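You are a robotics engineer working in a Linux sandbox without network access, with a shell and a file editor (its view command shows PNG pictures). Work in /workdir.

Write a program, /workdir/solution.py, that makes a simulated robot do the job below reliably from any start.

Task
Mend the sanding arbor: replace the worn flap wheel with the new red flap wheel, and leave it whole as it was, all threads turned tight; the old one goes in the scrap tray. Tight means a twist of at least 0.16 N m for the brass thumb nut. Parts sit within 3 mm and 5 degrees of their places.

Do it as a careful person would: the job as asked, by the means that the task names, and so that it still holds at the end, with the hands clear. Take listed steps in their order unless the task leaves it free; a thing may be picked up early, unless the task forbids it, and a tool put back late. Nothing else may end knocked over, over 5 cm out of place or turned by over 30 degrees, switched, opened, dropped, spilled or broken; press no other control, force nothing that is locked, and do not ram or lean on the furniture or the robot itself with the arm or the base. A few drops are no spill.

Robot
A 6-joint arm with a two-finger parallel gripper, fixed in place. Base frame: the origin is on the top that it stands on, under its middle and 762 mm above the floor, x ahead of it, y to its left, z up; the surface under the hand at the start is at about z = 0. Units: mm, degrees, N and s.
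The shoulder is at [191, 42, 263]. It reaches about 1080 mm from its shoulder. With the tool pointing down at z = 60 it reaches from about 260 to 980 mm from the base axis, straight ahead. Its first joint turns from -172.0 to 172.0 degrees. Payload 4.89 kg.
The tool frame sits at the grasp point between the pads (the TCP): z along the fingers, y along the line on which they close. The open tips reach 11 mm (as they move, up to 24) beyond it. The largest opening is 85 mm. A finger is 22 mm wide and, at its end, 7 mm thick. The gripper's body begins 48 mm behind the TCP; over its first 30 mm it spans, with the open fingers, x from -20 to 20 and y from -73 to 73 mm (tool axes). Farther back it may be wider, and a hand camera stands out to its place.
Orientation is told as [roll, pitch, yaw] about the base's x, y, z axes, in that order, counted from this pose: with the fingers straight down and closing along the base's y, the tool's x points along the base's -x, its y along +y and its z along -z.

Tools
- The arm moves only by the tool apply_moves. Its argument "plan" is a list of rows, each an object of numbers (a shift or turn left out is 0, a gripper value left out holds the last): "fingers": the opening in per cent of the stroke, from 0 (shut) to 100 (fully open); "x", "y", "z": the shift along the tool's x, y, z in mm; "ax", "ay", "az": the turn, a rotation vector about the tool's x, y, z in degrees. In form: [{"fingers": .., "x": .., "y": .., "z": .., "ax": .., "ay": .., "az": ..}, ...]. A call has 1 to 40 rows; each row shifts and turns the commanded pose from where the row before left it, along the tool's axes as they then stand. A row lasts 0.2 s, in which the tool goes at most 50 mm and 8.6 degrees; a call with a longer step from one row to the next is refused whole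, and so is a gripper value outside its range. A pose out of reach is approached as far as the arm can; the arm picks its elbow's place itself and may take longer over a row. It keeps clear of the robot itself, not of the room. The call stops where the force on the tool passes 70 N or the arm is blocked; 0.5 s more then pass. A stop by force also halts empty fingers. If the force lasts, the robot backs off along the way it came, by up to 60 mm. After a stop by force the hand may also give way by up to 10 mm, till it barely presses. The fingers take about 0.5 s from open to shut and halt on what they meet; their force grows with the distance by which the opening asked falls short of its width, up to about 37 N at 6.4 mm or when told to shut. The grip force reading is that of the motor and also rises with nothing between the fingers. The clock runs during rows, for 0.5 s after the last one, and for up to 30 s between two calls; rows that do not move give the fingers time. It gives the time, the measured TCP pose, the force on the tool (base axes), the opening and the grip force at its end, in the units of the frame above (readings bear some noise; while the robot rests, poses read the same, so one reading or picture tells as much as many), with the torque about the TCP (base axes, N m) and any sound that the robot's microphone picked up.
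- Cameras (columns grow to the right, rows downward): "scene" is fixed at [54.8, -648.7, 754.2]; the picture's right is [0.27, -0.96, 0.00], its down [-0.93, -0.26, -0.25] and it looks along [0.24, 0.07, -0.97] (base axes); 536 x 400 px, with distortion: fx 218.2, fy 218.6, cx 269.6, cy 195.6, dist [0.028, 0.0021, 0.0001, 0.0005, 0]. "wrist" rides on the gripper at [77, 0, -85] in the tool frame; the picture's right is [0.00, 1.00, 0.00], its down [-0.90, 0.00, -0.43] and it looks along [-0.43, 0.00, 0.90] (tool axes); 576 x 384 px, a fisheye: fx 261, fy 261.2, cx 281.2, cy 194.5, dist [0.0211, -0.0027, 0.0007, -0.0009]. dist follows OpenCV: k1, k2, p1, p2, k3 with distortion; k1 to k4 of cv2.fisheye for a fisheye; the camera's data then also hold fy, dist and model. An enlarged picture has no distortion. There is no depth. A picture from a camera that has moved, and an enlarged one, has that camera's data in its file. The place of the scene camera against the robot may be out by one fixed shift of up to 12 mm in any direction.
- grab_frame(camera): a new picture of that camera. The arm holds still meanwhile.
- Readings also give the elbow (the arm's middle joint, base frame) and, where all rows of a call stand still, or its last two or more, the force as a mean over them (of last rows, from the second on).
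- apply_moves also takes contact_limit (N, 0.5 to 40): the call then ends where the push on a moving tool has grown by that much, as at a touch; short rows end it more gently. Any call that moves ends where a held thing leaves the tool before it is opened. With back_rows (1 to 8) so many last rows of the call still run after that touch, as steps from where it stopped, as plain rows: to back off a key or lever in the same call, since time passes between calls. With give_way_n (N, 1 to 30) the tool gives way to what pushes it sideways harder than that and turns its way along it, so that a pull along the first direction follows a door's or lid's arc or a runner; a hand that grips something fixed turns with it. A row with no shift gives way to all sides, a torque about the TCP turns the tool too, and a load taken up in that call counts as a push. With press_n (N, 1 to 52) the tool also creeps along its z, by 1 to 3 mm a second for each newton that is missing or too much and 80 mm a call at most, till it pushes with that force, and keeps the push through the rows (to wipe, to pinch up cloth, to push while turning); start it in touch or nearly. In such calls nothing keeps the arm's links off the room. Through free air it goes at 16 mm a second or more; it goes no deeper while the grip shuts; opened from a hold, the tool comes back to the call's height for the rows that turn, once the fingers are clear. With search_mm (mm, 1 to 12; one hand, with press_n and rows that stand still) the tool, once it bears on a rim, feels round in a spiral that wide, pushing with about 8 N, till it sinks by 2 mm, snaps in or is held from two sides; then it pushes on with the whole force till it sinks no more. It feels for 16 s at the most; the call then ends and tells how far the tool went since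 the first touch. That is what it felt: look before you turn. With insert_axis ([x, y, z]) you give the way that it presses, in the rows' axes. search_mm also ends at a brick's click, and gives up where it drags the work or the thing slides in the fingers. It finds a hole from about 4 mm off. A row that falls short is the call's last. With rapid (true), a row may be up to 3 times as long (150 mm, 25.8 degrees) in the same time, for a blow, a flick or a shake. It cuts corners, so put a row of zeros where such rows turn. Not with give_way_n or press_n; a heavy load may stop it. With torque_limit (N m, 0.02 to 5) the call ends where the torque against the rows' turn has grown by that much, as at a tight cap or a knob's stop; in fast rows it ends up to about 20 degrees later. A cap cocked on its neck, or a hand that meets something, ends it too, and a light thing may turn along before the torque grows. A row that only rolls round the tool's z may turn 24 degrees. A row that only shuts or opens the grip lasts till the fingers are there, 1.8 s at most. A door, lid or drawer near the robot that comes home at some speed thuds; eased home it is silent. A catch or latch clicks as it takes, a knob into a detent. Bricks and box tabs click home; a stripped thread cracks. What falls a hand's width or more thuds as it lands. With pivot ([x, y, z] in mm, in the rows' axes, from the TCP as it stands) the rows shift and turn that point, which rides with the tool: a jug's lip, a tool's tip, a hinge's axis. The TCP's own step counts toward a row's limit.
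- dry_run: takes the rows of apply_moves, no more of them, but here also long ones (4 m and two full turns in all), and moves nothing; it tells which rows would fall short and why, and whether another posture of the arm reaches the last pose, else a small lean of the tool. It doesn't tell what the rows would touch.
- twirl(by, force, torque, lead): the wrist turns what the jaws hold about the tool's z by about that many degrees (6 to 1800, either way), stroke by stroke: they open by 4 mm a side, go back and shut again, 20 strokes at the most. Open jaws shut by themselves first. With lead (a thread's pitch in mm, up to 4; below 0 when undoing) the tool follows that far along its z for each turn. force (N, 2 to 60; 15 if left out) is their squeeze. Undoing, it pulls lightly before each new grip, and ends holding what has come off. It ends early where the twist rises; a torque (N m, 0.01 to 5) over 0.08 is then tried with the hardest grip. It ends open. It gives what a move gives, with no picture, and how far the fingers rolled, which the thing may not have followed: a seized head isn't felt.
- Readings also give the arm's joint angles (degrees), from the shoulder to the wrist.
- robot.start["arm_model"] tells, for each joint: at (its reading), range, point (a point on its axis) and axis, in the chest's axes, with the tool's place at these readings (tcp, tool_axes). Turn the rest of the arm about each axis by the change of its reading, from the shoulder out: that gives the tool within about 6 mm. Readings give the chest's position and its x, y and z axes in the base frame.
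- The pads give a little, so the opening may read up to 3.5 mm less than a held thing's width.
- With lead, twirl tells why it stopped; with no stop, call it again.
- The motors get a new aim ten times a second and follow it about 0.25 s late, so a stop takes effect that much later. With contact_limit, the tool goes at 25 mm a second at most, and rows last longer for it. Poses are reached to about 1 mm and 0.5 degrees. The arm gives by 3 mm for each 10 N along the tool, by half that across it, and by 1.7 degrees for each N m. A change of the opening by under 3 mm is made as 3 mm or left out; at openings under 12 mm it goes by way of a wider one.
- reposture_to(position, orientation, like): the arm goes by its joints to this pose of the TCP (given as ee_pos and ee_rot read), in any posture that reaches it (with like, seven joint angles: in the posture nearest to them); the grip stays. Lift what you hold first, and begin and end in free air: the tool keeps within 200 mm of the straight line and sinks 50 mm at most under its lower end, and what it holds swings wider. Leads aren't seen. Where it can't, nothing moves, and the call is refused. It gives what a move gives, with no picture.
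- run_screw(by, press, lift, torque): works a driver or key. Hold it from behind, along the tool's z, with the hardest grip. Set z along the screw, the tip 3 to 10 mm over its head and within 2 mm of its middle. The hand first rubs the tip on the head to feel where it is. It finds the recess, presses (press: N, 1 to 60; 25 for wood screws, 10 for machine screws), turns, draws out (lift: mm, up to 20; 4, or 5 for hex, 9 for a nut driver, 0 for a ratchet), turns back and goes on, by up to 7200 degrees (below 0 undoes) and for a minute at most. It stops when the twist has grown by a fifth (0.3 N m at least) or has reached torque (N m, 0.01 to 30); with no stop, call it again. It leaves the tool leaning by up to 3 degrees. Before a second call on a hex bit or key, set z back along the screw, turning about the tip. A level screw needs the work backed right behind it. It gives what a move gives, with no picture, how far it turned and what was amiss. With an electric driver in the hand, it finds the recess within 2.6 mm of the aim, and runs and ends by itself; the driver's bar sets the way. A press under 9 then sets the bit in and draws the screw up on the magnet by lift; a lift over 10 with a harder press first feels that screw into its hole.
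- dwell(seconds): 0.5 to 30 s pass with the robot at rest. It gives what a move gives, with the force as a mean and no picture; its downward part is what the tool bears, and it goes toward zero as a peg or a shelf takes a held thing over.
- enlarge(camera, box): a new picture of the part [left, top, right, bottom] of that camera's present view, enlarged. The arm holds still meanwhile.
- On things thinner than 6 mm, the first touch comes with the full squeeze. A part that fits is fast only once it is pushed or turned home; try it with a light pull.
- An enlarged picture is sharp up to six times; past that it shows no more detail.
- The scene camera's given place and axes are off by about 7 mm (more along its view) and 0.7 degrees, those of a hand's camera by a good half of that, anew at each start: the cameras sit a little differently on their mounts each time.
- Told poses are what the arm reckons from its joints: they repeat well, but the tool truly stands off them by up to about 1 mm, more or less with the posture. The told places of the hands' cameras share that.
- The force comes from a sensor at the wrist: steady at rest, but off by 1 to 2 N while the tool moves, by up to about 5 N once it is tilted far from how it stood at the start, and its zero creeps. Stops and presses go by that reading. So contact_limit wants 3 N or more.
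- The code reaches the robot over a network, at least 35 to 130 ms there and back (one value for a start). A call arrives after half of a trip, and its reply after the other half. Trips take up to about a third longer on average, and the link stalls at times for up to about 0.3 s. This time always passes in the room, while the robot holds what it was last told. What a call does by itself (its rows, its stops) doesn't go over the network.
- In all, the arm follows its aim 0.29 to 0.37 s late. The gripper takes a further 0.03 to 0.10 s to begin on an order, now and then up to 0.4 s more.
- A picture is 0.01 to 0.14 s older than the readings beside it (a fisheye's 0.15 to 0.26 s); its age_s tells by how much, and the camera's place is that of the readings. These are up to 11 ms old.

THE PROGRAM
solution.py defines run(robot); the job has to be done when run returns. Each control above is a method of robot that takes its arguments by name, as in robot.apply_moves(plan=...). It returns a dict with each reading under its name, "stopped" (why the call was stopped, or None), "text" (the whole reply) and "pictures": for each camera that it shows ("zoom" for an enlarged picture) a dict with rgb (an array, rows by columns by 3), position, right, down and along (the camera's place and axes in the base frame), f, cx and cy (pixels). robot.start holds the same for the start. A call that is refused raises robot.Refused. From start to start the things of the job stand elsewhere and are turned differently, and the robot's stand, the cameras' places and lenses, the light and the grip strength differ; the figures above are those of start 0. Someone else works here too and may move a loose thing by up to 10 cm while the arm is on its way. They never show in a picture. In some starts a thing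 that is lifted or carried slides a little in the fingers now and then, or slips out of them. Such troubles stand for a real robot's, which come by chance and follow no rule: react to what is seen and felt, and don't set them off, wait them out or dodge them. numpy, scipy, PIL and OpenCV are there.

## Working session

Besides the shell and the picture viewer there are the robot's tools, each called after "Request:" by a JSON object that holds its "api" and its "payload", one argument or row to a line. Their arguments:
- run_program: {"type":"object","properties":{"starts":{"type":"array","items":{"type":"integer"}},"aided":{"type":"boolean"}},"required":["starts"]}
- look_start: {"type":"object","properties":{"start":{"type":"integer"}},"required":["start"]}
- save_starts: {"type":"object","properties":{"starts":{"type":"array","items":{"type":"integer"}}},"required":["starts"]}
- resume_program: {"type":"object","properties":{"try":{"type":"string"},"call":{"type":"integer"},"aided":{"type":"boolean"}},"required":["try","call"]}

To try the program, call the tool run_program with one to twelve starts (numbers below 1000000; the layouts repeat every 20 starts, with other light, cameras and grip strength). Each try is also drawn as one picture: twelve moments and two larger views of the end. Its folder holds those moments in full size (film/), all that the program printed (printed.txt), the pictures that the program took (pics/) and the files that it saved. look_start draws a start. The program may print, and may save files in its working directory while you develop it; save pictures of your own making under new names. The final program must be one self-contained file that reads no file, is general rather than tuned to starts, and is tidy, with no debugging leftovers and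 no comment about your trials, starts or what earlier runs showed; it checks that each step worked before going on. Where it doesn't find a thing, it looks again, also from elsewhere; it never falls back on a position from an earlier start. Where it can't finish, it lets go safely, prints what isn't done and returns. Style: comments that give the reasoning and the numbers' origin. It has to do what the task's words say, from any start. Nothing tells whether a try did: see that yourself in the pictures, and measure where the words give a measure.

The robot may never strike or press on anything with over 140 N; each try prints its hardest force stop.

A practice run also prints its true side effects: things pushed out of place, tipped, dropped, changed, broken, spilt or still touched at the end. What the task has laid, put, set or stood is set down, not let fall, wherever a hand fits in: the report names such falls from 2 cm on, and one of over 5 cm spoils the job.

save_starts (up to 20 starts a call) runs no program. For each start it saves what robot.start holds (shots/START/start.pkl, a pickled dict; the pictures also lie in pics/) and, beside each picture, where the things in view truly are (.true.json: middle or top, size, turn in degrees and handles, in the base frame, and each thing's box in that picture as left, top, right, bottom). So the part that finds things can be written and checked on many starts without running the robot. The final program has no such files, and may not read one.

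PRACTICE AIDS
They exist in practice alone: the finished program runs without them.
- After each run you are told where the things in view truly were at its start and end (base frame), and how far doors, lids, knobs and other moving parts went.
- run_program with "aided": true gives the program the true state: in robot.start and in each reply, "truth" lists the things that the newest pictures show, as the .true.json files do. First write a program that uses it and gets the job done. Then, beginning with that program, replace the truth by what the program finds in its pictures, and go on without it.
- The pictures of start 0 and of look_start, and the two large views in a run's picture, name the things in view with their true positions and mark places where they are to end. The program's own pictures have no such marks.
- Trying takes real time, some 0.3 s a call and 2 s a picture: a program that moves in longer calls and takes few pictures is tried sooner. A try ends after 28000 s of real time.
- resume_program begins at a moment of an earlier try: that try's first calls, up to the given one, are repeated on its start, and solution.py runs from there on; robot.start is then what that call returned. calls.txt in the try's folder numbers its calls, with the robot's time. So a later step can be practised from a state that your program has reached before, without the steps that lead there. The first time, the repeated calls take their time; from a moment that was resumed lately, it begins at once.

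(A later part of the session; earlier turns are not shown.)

Request:
{"api": "run_program", "payload": {
  "starts": [120,121,122,123,124,125,126,127,128,129],
  "aided": true
}}

```text
start 120: the program ran to its end; ended at 667 s after 274 calls; force stops 0; side effects: none; picture: runs/032_start120/film.png
truly, at the start (base frame, mm): red flap wheel middle [235.0, -500.0, 27.0], turned 171.0 degrees; clamping flange middle [145.0, -720.0, 111.0], turned -90.0 degrees; brass thumb nut middle [145.0, -720.0, 125.0], turned -90.0 degrees; worn flap wheel middle [145.0, -720.0, 89.0], turned -90.0 degrees; scrap tray top [145.0, -925.0, 16.0], turned -90.0 degrees; arbor holder middle [145.0, -720.0, 69.0], turned -90.0 degrees; blue flap wheel middle [100.0, -530.0, 27.0], turned -90.0 degrees; flap wheel board middle [200.0, -720.0, 15.0], turned -90.0 degrees; flap wheel leaflet middle [444.0, -702.0, 143.0], turned -91.0 degrees; plywood strip middle [491.0, -789.0, 576.0], turned -89.0 degrees
truly, at the end (base frame, mm): red flap wheel middle [145.0, -719.0, 89.0], turned 171.0 degrees; clamping flange middle [144.0, -719.0, 111.0], turned -101.0 degrees; brass thumb nut middle [145.0, -719.0, 125.0], turned -83.0 degrees; worn flap wheel middle [144.0, -906.0, 31.0], turned -30.0 degrees; scrap tray top [145.0, -925.0, 16.0], turned -90.0 degrees; arbor holder middle [145.0, -719.0, 69.0], turned -90.0 degrees; flap wheel board middle [200.0, -720.0, 15.0], turned -90.0 degrees; scrap tray middle [145.0, -925.0, 30.0], turned -90.0 degrees; flap wheel leaflet middle [444.0, -702.0, 143.0], turned -91.0 degrees; blue flap wheel middle [100.0, -530.0, 27.0], turned -90.0 degrees; plywood strip middle [491.0, -789.0, 576.0], turned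 -89.0 degrees
truly, parts that move: extraction switch turns from 0 (shut) to 90 (open) degrees: 0 at the start, 0 to 0 on the way, 0 at the end; drill power switch turns from 0 (shut) to 90 (open) degrees: 0 at the start, 0 to 0 on the way, 0 at the end
The arbor has the red wheel, its nut is tight, and the worn wheel lies in the tray.

start 121: the program ran to its end; ended at 705 s after 307 calls; force stops 0; side effects: none; picture: runs/032_start121/film.png
truly, at the start (base frame, mm): red flap wheel middle [255.0, -381.0, 27.0], turned 31.0 degrees; clamping flange middle [195.0, -620.0, 111.0], turned -90.0 degrees; brass thumb nut middle [195.0, -620.0, 125.0], turned -90.0 degrees; worn flap wheel middle [195.0, -620.0, 89.0], turned -90.0 degrees; scrap tray top [195.0, -825.0, 16.0], turned -90.0 degrees
truly, at the end (base frame, mm): red flap wheel middle [195.0, -618.0, 89.0], turned -9.0 degrees; clamping flange middle [195.0, -618.0, 111.0], turned -94.0 degrees; brass thumb nut middle [195.0, -618.0, 125.0], turned -56.0 degrees; worn flap wheel middle [195.0, -823.0, 31.0], turned -90.0 degrees; scrap tray top [195.0, -825.0, 16.0], turned -90.0 degrees; arbor holder middle [195.0, -618.0, 69.0], turned -90.0 degrees; flap wheel board middle [250.0, -620.0, 15.0], turned -90.0 degrees; scrap tray middle [195.0, -825.0, 30.0], turned -90.0 degrees; flap wheel leaflet middle [497.0, -627.0, 143.0], turned -91.0 degrees; blue flap wheel middle [150.0, -430.0, 27.0], turned -90.0 degrees; plywood strip middle [557.0, -682.0, 576.0], turned -91.0 degrees
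truly, parts that move: extraction switch turns from 0 (shut) to 90 (open) degrees: 0 at the start, 0 to 0 on the way, 0 at the end; drill power switch turns from 0 (shut) to 90 (open) degrees: 0 at the start, 0 to 0 on the way, 0 at the end
the clamping flange is no longer where it was; looking again
The arbor has the red wheel, its nut is tight, and the worn wheel lies in the tray.

start 122: the program ran to its end; ended at 734 s after 310 calls; force stops 0; side effects: none; picture: runs/032_start122/film.png
truly, at the start (base frame, mm): red flap wheel middle [356.0, -620.0, 27.0], turned 122.0 degrees; clamping flange middle [245.0, -720.0, 111.0], turned -90.0 degrees; brass thumb nut middle [245.0, -720.0, 125.0], turned -90.0 degrees; worn flap wheel middle [245.0, -720.0, 89.0], turned -90.0 degrees; scrap tray top [245.0, -925.0, 16.0], turned -90.0 degrees; drill bit middle [400.0, -269.0, 65.0], turned -90.0 degrees; drill bit middle [400.0, -217.0, 65.0], turned -90.0 degrees; drill bit middle [400.0, -191.0, 65.0], turned -90.0 degrees; bit stand middle [400.0, -230.0, 20.0], turned -90.0 degrees; blue flap wheel middle [200.0, -530.0, 27.0], turned -90.0 degrees; drill power switch middle [525.0, -318.0, 46.0], turned to 0.0 degrees (shut 0.0, open 90.0); extraction switch middle [525.0, -402.0, 46.0], turned to 0.0 degrees (shut 0.0, open 90.0)
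truly, at the end (base frame, mm): red flap wheel middle [245.0, -719.0, 89.0], turned 127.0 degrees; clamping flange middle [245.0, -720.0, 111.0], turned -67.0 degrees; brass thumb nut middle [245.0, -719.0, 125.0], turned -32.0 degrees; worn flap wheel middle [245.0, -915.0, 31.0], turned -180.0 degrees; scrap tray top [245.0, -925.0, 16.0], turned -90.0 degrees; arbor holder middle [245.0, -719.0, 69.0], turned -90.0 degrees; flap wheel board middle [300.0, -720.0, 15.0], turned -90.0 degrees; scrap tray middle [245.0, -925.0, 30.0], turned -90.0 degrees; flap wheel leaflet middle [545.0, -676.0, 143.0], turned -89.0 degrees; blue flap wheel middle [200.0, -530.0, 27.0], turned -90.0 degrees
truly, parts that move: drill power switch turns from 0 (shut) to 90 (open) degrees: 0 at the start, 0 to 0 on the way, 0 at the end; extraction switch turns from 0 (shut) to 90 (open) degrees: 0 at the start, 0 to 0 on the way, 0 at the end; top bench drawer slides from 0 (shut) to 400 (open) mm: 0 at the start, 0 to 0 on the way, 0 at the end
the clamping flange is no longer where it was; looking again
The arbor has the red wheel, its nut is tight, and the worn wheel lies in the tray.

start 123: the program ran to its end; ended at 919 s after 419 calls; force stops 0; side effects: none; picture: runs/032_start123/film.png
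truly, at the start (base frame, mm): red flap wheel middle [298.0, -518.0, 27.0], turned -30.0 degrees; clamping flange middle [195.0, -670.0, 111.0], turned -90.0 degrees; brass thumb nut middle [195.0, -670.0, 125.0], turned -90.0 degrees; worn flap wheel middle [195.0, -670.0, 89.0], turned -90.0 degrees; scrap tray top [195.0, -875.0, 16.0], turned -90.0 degrees; flap wheel leaflet middle [493.0, -686.0, 143.0], turned -90.0 degrees; blue flap wheel middle [150.0, -480.0, 27.0], turned -90.0 degrees; arbor holder middle [195.0, -670.0, 69.0], turned -90.0 degrees; extraction switch middle [475.0, -352.0, 46.0], turned to 0.0 degrees (shut 0.0, open 90.0); flap wheel board middle [250.0, -670.0, 15.0], turned -90.0 degrees; drill bit middle [350.0, -219.0, 65.0], turned -90.0 degrees; plywood strip middle [552.0, -718.0, 576.0], turned -91.0 degrees; drill power switch middle [475.0, -268.0, 46.0], turned to 0.0 degrees (shut 0.0, open 90.0); drill bit middle [350.0, -167.0, 65.0], turned -90.0 degrees
truly, at the end (base frame, mm): red flap wheel middle [196.0, -668.0, 89.0], turned -30.0 degrees; clamping flange middle [196.0, -668.0, 111.0], turned -126.0 degrees; brass thumb nut middle [195.0, -668.0, 125.0], turned -27.0 degrees; worn flap wheel middle [197.0, -872.0, 31.0], turned -84.0 degrees; scrap tray top [195.0, -875.0, 16.0], turned -90.0 degrees; arbor holder middle [195.0, -668.0, 69.0], turned -91.0 degrees; flap wheel board middle [250.0, -670.0, 15.0], turned -90.0 degrees; scrap tray middle [195.0, -875.0, 30.0], turned -90.0 degrees; flap wheel leaflet middle [493.0, -686.0, 143.0], turned -90.0 degrees; blue flap wheel middle [150.0, -480.0, 27.0], turned -90.0 degrees; plywood strip middle [552.0, -718.0, 576.0], turned -91.0 degrees
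truly, parts that move: extraction switch turns from 0 (shut) to 90 (open) degrees: 0 at the start, 0 to 0 on the way, 0 at the end; drill power switch turns from 0 (shut) to 90 (open) degrees: 0 at the start, 0 to 0 on the way, 0 at the end
the part slipped out of the fingers; looking again
the red flap wheel is no longer where it was; looking again
the clamping flange lay in a tight spot; looking again
the clamping flange is no longer where it was; looking again
The arbor has the red wheel, its nut is tight, and the worn wheel lies in the tray.

start 124: the program ran to its end; ended at 888 s after 414 calls; force stops 0; side effects: none; picture: runs/032_start124/film.png
truly, at the start (base frame, mm): red flap wheel middle [316.0, -450.0, 27.0], turned 103.0 degrees; clamping flange middle [195.0, -670.0, 111.0], turned -90.0 degrees; brass thumb nut middle [195.0, -670.0, 125.0], turned -90.0 degrees; worn flap wheel middle [195.0, -670.0, 89.0], turned -90.0 degrees; scrap tray top [195.0, -875.0, 16.0], turned -90.0 degrees; blue flap wheel middle [150.0, -480.0, 27.0], turned -90.0 degrees; drill bit middle [350.0, -219.0, 65.0], turned -90.0 degrees; drill bit middle [350.0, -167.0, 65.0], turned -90.0 degrees; extraction switch middle [475.0, -352.0, 46.0], turned to 0.0 degrees (shut 0.0, open 90.0); arbor holder middle [195.0, -670.0, 69.0], turned -90.0 degrees; drill bit middle [350.0, -141.0, 65.0], turned -90.0 degrees; drill power switch middle [475.0, -268.0, 46.0], turned to 0.0 degrees (shut 0.0, open 90.0); bit stand middle [350.0, -180.0, 20.0], turned -90.0 degrees; flap wheel board middle [250.0, -670.0, 15.0], turned -90.0 degrees
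truly, at the end (base frame, mm): red flap wheel middle [195.0, -668.0, 89.0], turned -125.0 degrees; clamping flange middle [195.0, -668.0, 111.0], turned -105.0 degrees; brass thumb nut middle [196.0, -669.0, 125.0], turned -79.0 degrees; worn flap wheel middle [195.0, -874.0, 31.0], turned -99.0 degrees; scrap tray top [195.0, -875.0, 16.0], turned -90.0 degrees; arbor holder middle [196.0, -669.0, 69.0], turned -94.0 degrees; flap wheel board middle [250.0, -670.0, 15.0], turned -90.0 degrees; scrap tray middle [195.0, -875.0, 30.0], turned -90.0 degrees; flap wheel leaflet middle [490.0, -670.0, 143.0], turned -90.0 degrees; blue flap wheel middle [150.0, -480.0, 27.0], turned -90.0 degrees; plywood strip middle [541.0, -730.0, 576.0], turned -90.0 degrees
truly, parts that move: extraction switch turns from 0 (shut) to 90 (open) degrees: 0 at the start, 0 to 0 on the way, 0 at the end; drill power switch turns from 0 (shut) to 90 (open) degrees: 0 at the start, 0 to 0 on the way, 0 at the end; top bench drawer slides from 0 (shut) to 400 (open) mm: 0 at the start, 0 to 0 on the way, 0 at the end
the part slipped out of the fingers; looking again
the red flap wheel doesn't sit in the fingers as it should; looking again
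something is in the way of the red flap wheel; looking again
the part slipped out of the fingers; looking again
the red flap wheel doesn't go down the spindle; looking again
The arbor has the red wheel, its nut is tight, and the worn wheel lies in the tray.

start 125: the program ran to its end; ended at 734 s after 304 calls; force stops 0; side effects: none; picture: runs/032_start125/film.png
truly, at the start (base frame, mm): red flap wheel middle [93.0, -657.0, 25.0], turned -164.0 degrees; clamping flange middle [195.0, -670.0, 111.0], turned -90.0 degrees; brass thumb nut middle [195.0, -670.0, 125.0], turned -90.0 degrees; worn flap wheel middle [195.0, -670.0, 89.0], turned -90.0 degrees; scrap tray top [195.0, -875.0, 16.0], turned -90.0 degrees; arbor holder middle [195.0, -670.0, 69.0], turned -90.0 degrees; flap wheel leaflet middle [490.0, -670.0, 143.0], turned -90.0 degrees; blue flap wheel middle [150.0, -480.0, 27.0], turned -90.0 degrees; flap wheel board middle [250.0, -670.0, 15.0], turned -90.0 degrees; extraction switch middle [475.0, -352.0, 46.0], turned to 0.0 degrees (shut 0.0, open 90.0); drill bit middle [350.0, -219.0, 65.0], turned -90.0 degrees; drill power switch middle [475.0, -268.0, 46.0], turned to 0.0 degrees (shut 0.0, open 90.0); scrap tray middle [195.0, -875.0, 30.0], turned -90.0 degrees
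truly, at the end (base frame, mm): red flap wheel middle [195.0, -669.0, 89.0], turned -173.0 degrees; clamping flange middle [195.0, -669.0, 111.0], turned -101.0 degrees; brass thumb nut middle [195.0, -669.0, 125.0], turned -79.0 degrees; worn flap wheel middle [195.0, -872.0, 31.0], turned -89.0 degrees; scrap tray top [195.0, -875.0, 16.0], turned -90.0 degrees; arbor holder middle [195.0, -669.0, 69.0], turned -90.0 degrees; flap wheel board middle [250.0, -670.0, 15.0], turned -90.0 degrees; scrap tray middle [195.0, -875.0, 30.0], turned -90.0 degrees; flap wheel leaflet middle [490.0, -670.0, 143.0], turned -90.0 degrees; blue flap wheel middle [150.0, -480.0, 27.0], turned -90.0 degrees
truly, parts that move: extraction switch turns from 0 (shut) to 90 (open) degrees: 0 at the start, 0 to 0 on the way, 0 at the end; drill power switch turns from 0 (shut) to 90 (open) degrees: 0 at the start, 0 to 0 on the way, 0 at the end
the red flap wheel is no longer where it was; looking again
The arbor has the red wheel, its nut is tight, and the worn wheel lies in the tray.

start 126: the program ran to its end; ended at 744 s after 344 calls; force stops 0; side effects: none; picture: runs/032_start126/film.png
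truly, at the start (base frame, mm): red flap wheel middle [207.0, -554.0, 27.0], turned -88.0 degrees; clamping flange middle [195.0, -670.0, 111.0], turned -90.0 degrees; brass thumb nut middle [195.0, -670.0, 125.0], turned -90.0 degrees; worn flap wheel middle [195.0, -670.0, 89.0], turned -90.0 degrees; scrap tray top [195.0, -875.0, 16.0], turned -90.0 degrees; blue flap wheel middle [150.0, -480.0, 27.0], turned -90.0 degrees; arbor holder middle [195.0, -670.0, 69.0], turned -90.0 degrees; flap wheel board middle [250.0, -670.0, 15.0], turned -90.0 degrees
truly, at the end (base frame, mm): red flap wheel middle [195.0, -669.0, 89.0], turned -39.0 degrees; clamping flange middle [194.0, -668.0, 111.0], turned -68.0 degrees; brass thumb nut middle [194.0, -669.0, 125.0], turned -14.0 degrees; worn flap wheel middle [193.0, -874.0, 31.0], turned -86.0 degrees; scrap tray top [195.0, -875.0, 16.0], turned -90.0 degrees; arbor holder middle [194.0, -669.0, 69.0], turned -90.0 degrees; flap wheel board middle [250.0, -670.0, 15.0], turned -90.0 degrees; scrap tray middle [195.0, -875.0, 30.0], turned -90.0 degrees; flap wheel leaflet middle [489.0, -670.0, 143.0], turned -90.0 degrees; blue flap wheel middle [150.0, -480.0, 27.0], turned -90.0 degrees; plywood strip middle [549.0, -745.0, 576.0], turned -88.0 degrees
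truly, parts that move: extraction switch turns from 0 (shut) to 90 (open) degrees: 0 at the start, 0 to 0 on the way, 0 at the end; drill power switch turns from 0 (shut) to 90 (open) degrees: 0 at the start, 0 to 0 on the way, 0 at the end
the clamping flange doesn't go down the spindle; looking again
the clamping flange is no longer where it was; looking again
The arbor has the red wheel, its nut is tight, and the worn wheel lies in the tray.

start 127: the program ran to its end; ended at 755 s after 322 calls; force stops 0; side effects: none; picture: runs/032_start127/film.png
truly, at the start (base frame, mm): red flap wheel middle [118.0, -619.0, 27.0], turned -179.0 degrees; clamping flange middle [195.0, -720.0, 111.0], turned -90.0 degrees; worn flap wheel middle [195.0, -720.0, 89.0], turned -90.0 degrees; scrap tray top [195.0, -925.0, 16.0], turned -90.0 degrees
truly, at the end (base frame, mm): red flap wheel middle [196.0, -719.0, 89.0], turned -120.0 degrees; clamping flange middle [196.0, -719.0, 111.0], turned -114.0 degrees; brass thumb nut middle [195.0, -719.0, 125.0], turned -81.0 degrees; worn flap wheel middle [196.0, -922.0, 31.0], turned -180.0 degrees; scrap tray top [195.0, -925.0, 16.0], turned -90.0 degrees; arbor holder middle [195.0, -719.0, 69.0], turned -91.0 degrees; flap wheel board middle [250.0, -720.0, 15.0], turned -90.0 degrees; scrap tray middle [195.0, -925.0, 30.0], turned -90.0 degrees; flap wheel leaflet middle [489.0, -720.0, 143.0], turned -90.0 degrees; blue flap wheel middle [150.0, -530.0, 27.0], turned -90.0 degrees; plywood strip middle [560.0, -780.0, 576.0], turned -90.0 degrees
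truly, parts that move: feed lever turns from 0 (shut) to 100 (open) degrees: -0 at the start, -0 to -0 on the way, -0 at the end; chuck sleeve turns from 0 (shut) to 180 (open) degrees: -0 at the start, -0 to -0 on the way, -0 at the end; drill chuck turns from 0 (shut) to 360 (open) degrees: 0 at the start, 0 to 0 on the way, 0 at the end; drill power switch turns from 0 (shut) to 90 (open) degrees: 0 at the start, 0 to 0 on the way, 0 at the end; extraction switch turns from 0 (shut) to 90 (open) degrees: 0 at the start, 0 to 0 on the way, 0 at the end
the clamping flange is no longer where it was; looking again
The arbor has the red wheel, its nut is tight, and the worn wheel lies in the tray.

start 128: the program ran to its end; ended at 670 s after 277 calls; force stops 0; side effects: none; picture: runs/032_start128/film.png
truly, at the start (base frame, mm): red flap wheel middle [301.0, -408.0, 27.0], turned 95.0 degrees; clamping flange middle [195.0, -570.0, 111.0], turned -90.0 degrees; brass thumb nut middle [195.0, -570.0, 125.0], turned -90.0 degrees; worn flap wheel middle [195.0, -570.0, 89.0], turned -90.0 degrees; scrap tray top [195.0, -775.0, 16.0], turned -90.0 degrees; blue flap wheel middle [150.0, -380.0, 27.0], turned -90.0 degrees; arbor holder middle [195.0, -570.0, 69.0], turned -90.0 degrees; flap wheel leaflet middle [490.0, -570.0, 143.0], turned -90.0 degrees; flap wheel board middle [250.0, -570.0, 15.0], turned -90.0 degrees; extraction switch middle [475.0, -252.0, 46.0], turned to 0.0 degrees (shut 0.0, open 90.0); drill bit middle [350.0, -119.0, 65.0], turned -90.0 degrees; drill power switch middle [475.0, -168.0, 46.0], turned to 0.0 degrees (shut 0.0, open 90.0); plywood strip middle [556.0, -626.0, 576.0], turned -90.0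 degrees; drill bit middle [350.0, -67.0, 65.0], turned -90.0 degrees
truly, at the end (base frame, mm): red flap wheel middle [195.0, -568.0, 89.0], turned 93.0 degrees; clamping flange middle [195.0, -568.0, 111.0], turned -112.0 degrees; brass thumb nut middle [195.0, -568.0, 125.0], turned 3.0 degrees; worn flap wheel middle [193.0, -772.0, 31.0], turned -97.0 degrees; scrap tray top [195.0, -775.0, 16.0], turned -90.0 degrees; arbor holder middle [195.0, -568.0, 69.0], turned -92.0 degrees; flap wheel board middle [250.0, -570.0, 15.0], turned -90.0 degrees; scrap tray middle [195.0, -775.0, 30.0], turned -90.0 degrees; flap wheel leaflet middle [490.0, -570.0, 143.0], turned -90.0 degrees; blue flap wheel middle [150.0, -380.0, 27.0], turned -90.0 degrees; plywood strip middle [556.0, -626.0, 576.0], turned -90.0 degrees
truly, parts that move: extraction switch turns from 0 (shut) to 90 (open) degrees: 0 at the start, 0 to 0 on the way, 0 at the end; drill power switch turns from 0 (shut) to 90 (open) degrees: 0 at the start, 0 to 0 on the way, 0 at the end
The arbor has the red wheel, its nut is tight, and the worn wheel lies in the tray.

start 129: the program ran to its end; ended at 664 s after 275 calls; force stops 0; side effects: none; picture: runs/032_start129/film.png
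truly, at the start (base frame, mm): red flap wheel middle [320.0, -504.0, 27.0], turned 106.0 degrees; clamping flange middle [245.0, -620.0, 111.0], turned -90.0 degrees; brass thumb nut middle [245.0, -620.0, 125.0], turned -90.0 degrees; worn flap wheel middle [245.0, -620.0, 89.0], turned -90.0 degrees; scrap tray top [245.0, -825.0, 16.0], turned -90.0 degrees; arbor holder middle [245.0, -620.0, 69.0], turned -90.0 degrees; blue flap wheel middle [200.0, -430.0, 27.0], turned -90.0 degrees; flap wheel board middle [300.0, -620.0, 15.0], turned -90.0 degrees
truly, at the end (base frame, mm): red flap wheel middle [245.0, -620.0, 89.0], turned 104.0 degrees; clamping flange middle [245.0, -620.0, 111.0], turned -72.0 degrees; brass thumb nut middle [245.0, -620.0, 125.0], turned 73.0 degrees; worn flap wheel middle [245.0, -823.0, 31.0], turned -90.0 degrees; scrap tray top [245.0, -825.0, 16.0], turned -90.0 degrees; arbor holder middle [245.0, -620.0, 69.0], turned -92.0 degrees; flap wheel board middle [300.0, -620.0, 15.0], turned -90.0 degrees; scrap tray middle [245.0, -825.0, 30.0], turned -90.0 degrees; flap wheel leaflet middle [544.0, -595.0, 143.0], turned -90.0 degrees; blue flap wheel middle [200.0, -430.0, 27.0], turned -90.0 degrees
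truly, parts that move: extraction switch turns from 0 (shut) to 90 (open) degrees: 0 at the start, 0 to 0 on the way, 0 at the end; drill power switch turns from 0 (shut) to 90 (open) degrees: 0 at the start, 0 to 0 on the way, 0 at the end
The arbor has the red wheel, its nut is tight, and the worn wheel lies in the tray.
```

```bash
cd /workdir && n=$(grep -n "doesn't go down" runs/032_start126/log.txt | cut -d: -f1); sed -n "$((n-32)),$((n+30))p" runs/032_start126/log.txt | grep -v close_look | cut -c1-200
```

```text
161 373.6 apply mount<attempt [194.9 -669.6 158.9] [-0.1 0.1 -0.6] F [-0.2 -0.3 -0.8] Mz 0.02 w 57.9     
162 376.4 apply mount<attempt [194.8 -669.7 140.1] [-0.1 0.0 -0.6] F [-0.1 -0.6 0.8] Mz 0.02 w 57.9 contact_limit=6   stopped in row 11: the force on the tool changed by as much as was asked 
163 382.2 apply mount<attempt [194.8 -669.9 103.9] [-0.4 0.2 -0.6] F [0.2 0.2 3.7] Mz 0.02 w 57.9 press_n=8 search_mm=4  [-0.1, -0.2, -36.0] stopped in row 5: it sank and bears again, or is held from 
164 383.7 apply open<release [194.8 -669.9 103.8] [-0.4 0.2 -0.6] F [0.0 -0.3 0.4] Mz 0.02 w 70.1     
165 385.1 apply withdraw<release [194.6 -669.5 175.3] [-0.4 0.2 -0.6] F [-0.2 -0.1 0.1] Mz 0.01 w 70.1     
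    FIT inspect<locate red flap wheel [168, 171] mid [195.1 -669.4 89.1] axis [0.0 -0.0] t0.0 score 0.52 TRUE [195 -670 89] y-38 t0 0.4s
    FIT inspect<locate clamping flange [174, 177] mid [293.5 -713.0 18.6] axis [0.0 0.0] t0.0 score 0.67 TRUE [294 -713 19] y-60 t0 0.4s
179 395.7 apply look_round<pick [341.1 -713.5 189.6] [-0.1 -0.1 -0.7] F [-0.3 0.0 -0.3] Mz 0.02 w 84.8     
183 397.9 apply reach_for<pick [293.5 -713.1 170.2] [-0.1 -0.1 9.2] F [-0.1 -0.5 0.1] Mz 0.04 w 40.0     
184 402.9 apply lower_hand<reach_for [293.1 -713.1 70.6] [0.0 -0.1 9.7] F [-0.1 -0.6 0.2] Mz 0.04 w 40.0 contact_limit=6    
    FIT confirm<recheck clamping flange [185] mid [293.9 -712.4 18.6] axis [0.0 0.0] t0.0 score 0.73 TRUE [294 -713 19] y-60 t0 0.2s
186 404.4 apply reach_for<pick [293.7 -712.3 70.9] [0.4 0.2 9.2] F [-0.1 -0.3 0.1] Mz 0.02 w 40.0     
187 406.6 apply lower_hand<reach_for [294.1 -712.6 41.4] [0.0 -0.1 9.7] F [-0.3 -0.3 0.1] Mz 0.04 w 40.0 contact_limit=6    
    FIT confirm<recheck clamping flange [188] mid [293.9 -712.5 18.8] axis [-0.0 0.0] t0.0 score 0.82 TRUE [294 -713 19] y-60 t0 0.2s
189 408.3 apply shut<pick [294.1 -712.5 41.5] [-0.3 0.3 9.7] F [-0.4 -0.4 0.5] Mz 0.03 w 20.5     
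190 409.6 apply pick<attempt [293.9 -712.5 56.2] [-0.3 0.3 9.7] F [-0.3 -0.2 -0.8] Mz 0.03 w 20.5     
    FIT measure_in_hand<pick clamping flange [191] mid [293.8 -712.1 33.7] axis [-0.4 0.3] t0.5 score 0.76 TRUE [294 -713 33] y-59 t0 0.2s
192 411.4 apply withdraw<mount [294.0 -712.6 174.7] [-0.3 0.3 9.7] F [-0.2 -0.2 -0.5] Mz 0.01 w 20.5     
194 412.9 apply mount<attempt [244.6 -670.2 175.8] [0.2 -0.2 -0.5] F [-0.5 -0.1 -0.8] Mz 0.03 w 20.5     
    FIT measure_in_hand<mount clamping flange [195] mid [244.1 -669.4 153.1] axis [-0.9 -0.1] t1.0 score 0.68 TRUE [245 -670 153] y-69 t1 0.2s
    FIT confirm<mount red flap wheel [196] mid [195.2 -669.2 89.1] axis [-0.0 -0.0] t0.0 score 0.51 TRUE [195 -670 89] y-38 t0 0.2s
197 414.9 apply mount<attempt [195.4 -669.7 158.7] [-0.1 0.0 -0.5] F [-0.3 -0.4 -0.5] Mz 0.03 w 20.5     
198 417.4 apply mount<attempt [195.4 -669.8 142.7] [-0.1 0.0 -0.5] F [-0.2 -0.2 0.9] Mz 0.02 w 20.5 contact_limit=6   stopped in row 10: the force on the tool changed by as much as was asked 
199 421.0 apply mount<attempt [194.9 -669.1 136.7] [-0.4 -0.2 -0.6] F [0.1 0.5 6.2] Mz 0.03 w 20.5 press_n=8 search_mm=4  [-0.5, 0.5, -6.1] stopped in row 5: it sank and bears again, or is held from t
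200 422.2 apply mount<attempt [194.9 -669.2 136.7] [-0.4 -0.2 -0.6] F [0.0 -0.6 0.8] Mz 0.02 w 20.5 contact_limit=6   stopped in row 3: the force on the tool changed by as much as was asked 
201 429.2 apply mount<attempt [195.0 -669.4 136.7] [-0.4 0.3 -0.6] F [-0.8 0.2 7.3] Mz 0.02 w 20.5 press_n=8 search_mm=4  [0.1, -0.2, 0.1] stopped in row 5: it sank and bears again, or is held from tw
202 430.4 apply mount<attempt [194.9 -669.3 136.7] [-0.4 0.1 -0.6] F [-0.8 0.0 0.6] Mz 0.03 w 20.5 contact_limit=6   stopped in row 3: the force on the tool changed by as much as was asked 
203 435.8 apply mount<attempt [193.5 -669.0 136.7] [-0.6 -0.4 -0.6] F [-0.8 0.9 7.0] Mz 0.03 w 20.5 press_n=8 search_mm=4  [-1.2, 0.5, 0.1] stopped in row 5: it sank and bears again, or is held from t
PRINT the clamping flange doesn't go down the spindle; looking again
204 438.5 apply sticks<recover [193.7 -668.8 175.3] [0.1 0.1 -0.6] F [-0.0 -0.3 -0.8] Mz 0.03 w 20.5 contact_limit=10    
206 440.4 apply survey<recover [200.3 -673.1 329.5] [0.1 0.1 -0.6] F [-0.3 0.1 -0.3] Mz 0.03 w 20.5     
210 444.0 apply set_down<park [251.4 -549.2 83.0] [-0.1 0.7 -0.6] F [-0.1 -0.5 -0.6] Mz 0.05 w 20.5     
211 446.4 apply set_down<park [252.1 -549.0 48.9] [-0.1 0.7 -0.6] F [0.0 -0.5 -0.2] Mz 0.03 w 20.5 contact_limit=5    
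212 448.1 apply set_down<park [251.8 -549.0 44.7] [-0.1 0.7 -0.1] F [-0.6 -0.2 1.0] Mz 0.04 w 20.5 contact_limit=4   stopped in row 6: the force on the tool changed by as much as was asked 
213 449.6 apply open<release [251.8 -549.0 44.7] [-0.1 0.7 -0.1] F [-0.3 -0.0 0.4] Mz 0.05 w 32.3     
214 451.2 apply withdraw<release [251.9 -549.0 175.0] [-0.1 0.7 -0.1] F [-0.2 -0.2 0.3] Mz 0.02 w 32.3     
    FIT inspect<locate clamping flange [217, 220] mid [251.1 -549.0 19.1] axis [0.0 0.0] t0.0 score 0.70 TRUE [252 -549 19] y-68 t0 0.4s
222 457.5 apply look_round<pick [311.0 -549.5 190.1] [0.1 0.0 -0.3] F [-0.0 0.1 -0.0] Mz 0.02 w 85.1     
226 459.6 apply reach_for<pick [251.2 -549.3 170.5] [0.1 0.0 -0.7] F [-0.2 -0.4 0.1] Mz 0.04 w 40.0     
227 464.6 apply lower_hand<reach_for [250.6 -549.1 70.5] [0.1 0.0 -0.7] F [-0.0 -0.3 0.2] Mz 0.04 w 40.0 contact_limit=6    
    FIT confirm<recheck clamping flange [228] mid [265.1 -563.1 18.5] axis [0.0 0.0] t0.0 score 0.03 TRUE [335 -568 19] y-67 t0 0.2s
PRINT the clamping flange is no longer where it was; looking again
229 466.3 apply open<release [250.5 -549.2 70.5] [0.0 0.0 -0.6] F [-0.2 -0.3 0.4] Mz 0.03 w 51.8     
230 468.0 apply withdraw<release [250.5 -549.0 175.4] [0.0 0.1 -0.6] F [-0.1 -0.3 -0.1] Mz 0.01 w 51.8     
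    FIT inspect<locate clamping flange [233, 236] mid [281.9 -586.1 41.4] axis [-51.9 -24.3] t90.0 score -0.00 TRUE [335 -568 19] y-67 t0 2.5s
238 476.5 apply survey<surveys [200.2 -673.9 330.1] [-0.3 0.0 -0.1] F [-0.3 0.0 0.0] Mz 0.02 w 84.8     
    FIT inspect<locate clamping flange [242, 245] mid [334.8 -567.5 18.9] axis [0.0 0.0] t0.0 score 0.70 TRUE [335 -568 19] y-67 t0 0.4s
247 483.9 apply look_round<pick [341.4 -567.9 191.0] [0.1 -0.3 -0.1] F [-0.4 0.2 -0.2] Mz 0.01 w 84.8     
251 485.8 apply reach_for<pick [334.7 -567.2 170.8] [0.1 0.4 -0.6] F [-0.3 -0.4 0.2] Mz 0.02 w 40.3     
252 490.9 apply lower_hand<reach_for [335.6 -567.4 70.1] [-0.2 0.1 -0.6] F [-0.2 -0.2 0.2] Mz 0.03 w 40.3 contact_limit=6    
    FIT confirm<recheck clamping flange [253] mid [335.5 -567.2 18.6] axis [0.0 0.0] t0.0 score 0.76 TRUE [335 -568 19] y-67 t0 0.2s
254 492.4 apply reach_for<pick [335.5 -567.5 70.1] [0.2 -0.2 -0.6] F [-0.2 -0.2 -0.1] Mz 0.03 w 40.3     
255 494.6 apply lower_hand<reach_for [335.0 -566.7 41.3] [0.2 -0.2 -0.6] F [-0.2 -0.5 0.2] Mz 0.02 w 40.3 contact_limit=6    
```

```bash
cd /workdir && n=$(grep -n "doesn't sit" runs/032_start124/log.txt | cut -d: -f1); m=$(grep -n "doesn't go down" runs/032_start124/log.txt | cut -d: -f1); sed -n "$((n-16)),$((m+6))p" runs/032_start124/log.txt | grep -v close_look | cut -c1-200
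```

```text
    FIT inspect<locate red flap wheel [157, 160] mid [316.2 -450.5 26.8] axis [0.0 0.0] t0.0 score 0.56 TRUE [316 -450 27] y103 t0 0.4s
162 390.2 apply look_round<pick [338.2 -450.4 189.3] [0.1 0.1 -0.1] F [-0.2 -0.4 -0.4] Mz -0.01 w 85.3     
166 392.7 apply reach_for<pick [316.8 -450.4 171.1] [0.0 -0.4 -0.1] F [0.3 0.2 -0.2] Mz -0.01 w 76.4     
167 397.2 apply lower_hand<reach_for [316.1 -450.4 88.0] [0.1 0.1 0.4] F [-0.1 0.0 0.1] Mz -0.01 w 76.4 contact_limit=6    
    FIT confirm<recheck red flap wheel [168] mid [316.0 -450.4 27.2] axis [-0.0 0.0] t0.0 score 0.62 TRUE [316 -450 27] y103 t0 0.2s
169 398.8 apply reach_for<pick [316.1 -450.3 88.0] [0.1 0.1 -0.1] F [-0.2 -0.2 0.0] Mz -0.01 w 76.4     
170 401.8 apply lower_hand<reach_for [316.2 -450.6 41.4] [0.1 0.1 -0.1] F [-0.3 0.0 -0.3] Mz 0.0 w 76.4 contact_limit=6    
    FIT confirm<recheck red flap wheel [171] mid [315.9 -450.4 27.4] axis [-0.1 0.0] t0.1 score 0.61 TRUE [316 -450 27] y103 t0 0.2s
172 403.6 apply shut<pick [315.7 -450.4 41.4] [0.0 -0.2 -0.1] F [-0.6 0.4 0.2] Mz 0.0 w 56.5     
173 405.0 apply pick<attempt [315.9 -450.5 56.6] [0.0 -0.2 -0.1] F [-0.0 0.3 -1.2] Mz -0.01 w 56.5     
    FIT measure_in_hand<pick red flap wheel [174] mid [315.0 -450.6 43.2] axis [0.0 0.1] t0.1 score 0.61 TRUE [316 -450 42] y103 t0 0.2s
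175 407.0 apply withdraw<mount [315.7 -450.4 174.9] [0.0 -0.2 -0.1] F [-0.2 0.8 -0.8] Mz -0.03 w 56.5     
177 409.4 apply mount<attempt [245.0 -670.3 175.2] [-0.1 0.0 -0.1] F [0.0 -0.0 -1.0] Mz -0.01 w 56.5     
    FIT measure_in_hand<mount red flap wheel [178] mid [240.2 -670.4 159.0] axis [-14.5 -0.3] t14.7 score 0.17 TRUE [245 -670 142] y103 t0 0.2s
PRINT the red flap wheel doesn't sit in the fingers as it should; looking again
180 411.7 apply survey<recover [202.0 -666.4 330.3] [-0.1 0.0 -0.1] F [-0.1 0.5 -0.8] Mz -0.03 w 56.5     
184 416.0 apply set_down<park [284.5 -414.5 82.2] [-0.1 0.0 -0.1] F [0.0 -0.1 -1.1] Mz -0.01 w 56.5     
185 417.9 apply set_down<park [284.7 -413.6 59.8] [0.0 -0.4 0.3] F [-0.3 0.1 0.7] Mz 0.01 w 56.5 contact_limit=5   stopped in row 4: the force on the tool changed by as much as was asked 
PRINT something is in the way of the red flap wheel; looking again
186 423.8 apply sticks<recover [284.3 -414.3 174.7] [-0.1 -0.4 0.3] F [0.0 0.1 -1.3] Mz -0.01 w 56.5 contact_limit=10    
188 425.6 apply survey<recover [227.7 -585.2 279.5] [0.3 0.1 -0.2] F [-0.3 0.4 -0.1] Mz -0.01 w 0.0    stopped in row 5: the held thing left the tool 
PRINT the part slipped out of the fingers; looking again
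189 427.1 apply open<release [227.6 -585.2 279.4] [0.3 0.1 -0.2] F [-0.2 0.4 -0.1] Mz -0.01 w 12.0     
    FIT inspect<locate red flap wheel [192, 195] mid [261.2 -550.3 72.8] axis [-34.3 -45.9] t90.0 score 0.00 TRUE [232 -468 38] y-105 t155 3.1s
197 444.1 apply survey<surveys [201.3 -666.3 330.6] [-0.1 -0.3 -0.1] F [0.1 0.5 -0.4] Mz -0.03 w 85.3     
    FIT inspect<locate red flap wheel [201, 204] mid [232.1 -468.1 37.9] axis [18.2 -15.3] t155.5 score 0.57 TRUE [232 -468 38] y-105 t155 3.3s
206 454.1 apply look_round<pick [292.6 -468.4 190.6] [0.0 0.1 0.4] F [0.2 -0.2 -0.0] Mz -0.01 w 85.3     
210 463.2 apply reach_for<pick [238.8 -473.5 169.4] [0.0 -40.0 140.0] F [-0.5 -0.1 -1.1] Mz 0.01 w 76.0     
211 466.9 apply lower_hand<reach_for [240.1 -474.0 106.0] [0.0 -39.9 140.0] F [-0.1 -0.0 -1.4] Mz 0.06 w 76.0 contact_limit=6    
    FIT confirm<recheck red flap wheel [212] mid [231.7 -467.7 36.5] axis [18.3 -15.4] t155.3 score 0.49 TRUE [232 -468 38] y-105 t155 0.2s
213 468.4 apply reach_for<pick [238.2 -473.7 105.9] [0.0 -39.9 140.0] F [-0.2 0.1 -1.1] Mz 0.05 w 76.0     
214 471.9 apply lower_hand<reach_for [238.9 -473.2 47.8] [0.0 -39.9 140.0] F [-0.4 -0.0 -1.1] Mz 0.03 w 76.0 contact_limit=6    
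    FIT confirm<recheck red flap wheel [215] mid [235.0 -470.3 36.5] axis [18.3 -15.4] t155.3 score 0.28 TRUE [232 -468 38] y-105 t155 0.2s
216 473.7 apply shut<pick [238.9 -473.1 47.8] [0.0 -39.9 140.1] F [-0.5 0.1 -0.9] Mz 0.02 w 58.4     
217 475.0 apply pick<attempt [238.9 -473.3 62.2] [0.0 -39.9 140.1] F [-0.3 0.3 -2.1] Mz 0.03 w 58.4     
    FIT measure_in_hand<pick red flap wheel [218] mid [233.8 -468.4 52.1] axis [18.1 -14.1] t156.4 score 0.35 TRUE [232 -467 52] y-105 t156 0.1s
219 477.4 apply withdraw<choose [239.0 -473.4 174.8] [0.0 -39.9 140.1] F [-0.3 0.5 -1.6] Mz 0.02 w 58.4     
220 479.5 apply withdraw<choose [239.2 -473.5 174.7] [-0.2 -0.2 140.0] F [0.1 -0.1 -1.1] Mz -0.03 w 58.4     
223 484.7 apply set_down<park [317.5 -520.3 89.7] [0.3 64.1 -179.9] F [1.2 0.1 -1.0] Mz -0.09 w 58.4     
224 487.2 apply set_down<park [317.5 -520.6 56.2] [0.3 64.1 -179.8] F [1.2 0.1 -0.9] Mz -0.01 w 58.4 contact_limit=5    
225 489.1 apply set_down<park [318.0 -519.8 50.6] [0.2 64.1 -180.0] F [0.7 0.3 0.6] Mz -0.05 w 58.0 contact_limit=4   stopped in row 6: the force on the tool changed by as much as was asked 
226 491.0 apply open<release [318.0 -519.9 50.7] [-0.1 63.6 179.8] F [1.0 0.3 0.1] Mz -0.05 w 69.9     
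227 492.7 apply withdraw<release [318.3 -519.5 175.0] [0.0 63.6 179.8] F [1.1 0.6 0.1] Mz -0.04 w 69.9     
228 495.4 apply withdraw<release [318.4 -520.0 174.7] [-0.1 0.1 -179.9] F [-0.6 0.3 -0.4] Mz -0.01 w 69.9     
    FIT inspect<locate red flap wheel [231, 234] mid [307.9 -520.8 27.3] axis [0.0 0.0] t0.0 score 0.56 TRUE [308 -520 27] y-116 t0 0.4s
236 505.9 apply look_round<pick [338.6 -520.6 190.6] [0.0 0.1 -0.2] F [-0.6 0.6 -0.3] Mz -0.01 w 85.3     
240 508.4 apply reach_for<pick [308.1 -520.8 170.4] [0.0 -0.4 -0.2] F [-0.3 0.2 0.0] Mz 0.01 w 76.0     
241 512.9 apply lower_hand<reach_for [307.7 -520.8 86.8] [0.1 0.0 0.2] F [-0.4 0.3 0.1] Mz 0.02 w 76.0 contact_limit=6    
    FIT confirm<recheck red flap wheel [242] mid [308.1 -520.5 27.2] axis [-0.0 0.0] t0.1 score 0.65 TRUE [308 -520 27] y-116 t0 0.2s
243 514.5 apply reach_for<pick [307.7 -520.8 86.9] [0.1 0.0 0.2] F [-0.4 0.3 0.2] Mz 0.0 w 76.0     
244 517.4 apply lower_hand<reach_for [308.6 -520.0 41.8] [-0.2 0.1 -0.2] F [-0.1 0.5 0.1] Mz -0.01 w 76.0 contact_limit=6    
    FIT confirm<recheck red flap wheel [245] mid [307.9 -520.5 27.5] axis [-0.2 0.1] t0.2 score 0.65 TRUE [308 -520 27] y-116 t0 0.2s
246 519.2 apply shut<pick [308.5 -519.9 41.9] [-0.2 0.1 -0.2] F [-0.4 0.1 0.5] Mz -0.02 w 58.0     
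247 520.5 apply pick<attempt [308.5 -520.0 56.3] [-0.2 0.1 -0.2] F [-0.3 0.5 -0.9] Mz 0.01 w 58.0     
    FIT measure_in_hand<pick red flap wheel [248] mid [307.4 -519.8 42.5] axis [-0.2 0.2] t0.3 score 0.64 TRUE [308 -519 42] y-116 t0 0.2s
249 522.5 apply withdraw<mount [308.1 -520.3 175.0] [-0.1 0.1 -0.2] F [-0.5 0.6 -0.9] Mz -0.02 w 58.0     
251 524.5 apply mount<attempt [245.0 -669.8 175.2] [-0.2 0.1 -0.2] F [-0.2 -0.0 -0.8] Mz -0.02 w 58.0     
    FIT measure_in_hand<mount red flap wheel [252] mid [242.1 -670.6 159.3] axis [1.1 1.0] t1.5 score 0.51 TRUE [244 -670 156] y-116 t0 0.2s
    FIT confirm<mount spindle [253] mid [195.1 -669.7 99.6] axis [-0.0 -0.1] t0.1 score 0.47  0.2s
254 526.6 apply mount<attempt [199.1 -668.9 160.8] [0.3 -0.4 0.3] F [0.0 0.4 -0.9] Mz 0.0 w 58.0     
255 528.0 apply mount<attempt [197.5 -668.4 161.0] [-0.1 0.2 -0.2] F [-0.1 0.3 -0.6] Mz 0.0 w 58.0     
256 529.3 apply mount<attempt [198.3 -669.7 160.7] [-0.1 0.2 -0.2] F [-0.1 0.3 -0.8] Mz -0.01 w 58.0     
257 530.6 apply mount<attempt [198.2 -669.6 159.1] [-0.1 0.2 -0.2] F [-0.5 0.5 0.5] Mz -0.01 w 58.0 contact_limit=6   stopped in row 4: the force on the tool changed by as much as was asked 
258 539.9 apply mount<attempt [195.3 -669.9 108.1] [-0.6 -0.1 0.3] F [0.0 0.8 4.1] Mz 0.0 w 58.0 press_n=8 search_mm=4  [-3.0, -0.2, -50.9] stopped in row 5: it sank and bears again, or is held from t
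259 541.2 apply mount<attempt [195.3 -669.9 108.1] [-0.6 -0.1 0.3] F [-0.6 0.2 0.6] Mz 0.0 w 58.0 contact_limit=6   stopped in row 3: the force on the tool changed by as much as was asked 
260 546.8 apply mount<attempt [195.2 -669.4 108.1] [-0.6 0.0 0.2] F [-0.0 1.0 7.0] Mz -0.01 w 58.0 press_n=8 search_mm=4  [-0.2, 0.5, 0.0] stopped in row 5: it sank and bears again, or is held from tw
261 548.0 apply mount<attempt [195.2 -669.4 108.1] [-0.6 0.0 0.3] F [-0.1 -0.3 0.6] Mz 0.0 w 58.0 contact_limit=6   stopped in row 3: the force on the tool changed by as much as was asked 
262 552.0 apply mount<attempt [195.9 -670.1 108.2] [-0.3 0.0 0.3] F [0.5 -0.5 6.9] Mz 0.01 w 58.0 press_n=8 search_mm=4  [0.8, -0.6, 0.1] stopped in row 5: it sank and bears again, or is held from two
PRINT the red flap wheel doesn't go down the spindle; looking again
263 555.9 apply sticks<recover [195.9 -669.5 174.9] [-0.3 0.0 0.3] F [-0.3 0.6 -1.4] Mz -0.03 w 58.0 contact_limit=10    
265 557.9 apply survey<recover [201.8 -667.6 329.9] [0.3 -0.1 -0.2] F [-0.2 0.9 -0.8] Mz -0.01 w 58.0     
269 562.0 apply set_down<park [286.9 -414.4 85.7] [0.0 -0.6 -0.3] F [0.3 0.3 -1.2] Mz 0.0 w 57.5     
270 564.4 apply set_down<park [287.1 -413.4 51.2] [0.0 -1.1 0.2] F [-0.0 0.5 -0.7] Mz -0.01 w 57.5 contact_limit=5    
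271 566.1 apply set_down<park [287.0 -413.8 46.8] [0.0 -1.1 0.2] F [-0.1 0.5 0.0] Mz -0.02 w 57.5 contact_limit=4   stopped in row 6: the force on the tool changed by as much as was asked 
272 567.7 apply open<release [287.0 -413.9 46.8] [0.0 -1.1 0.2] F [0.1 0.4 -0.1] Mz 0.0 w 69.5     
```

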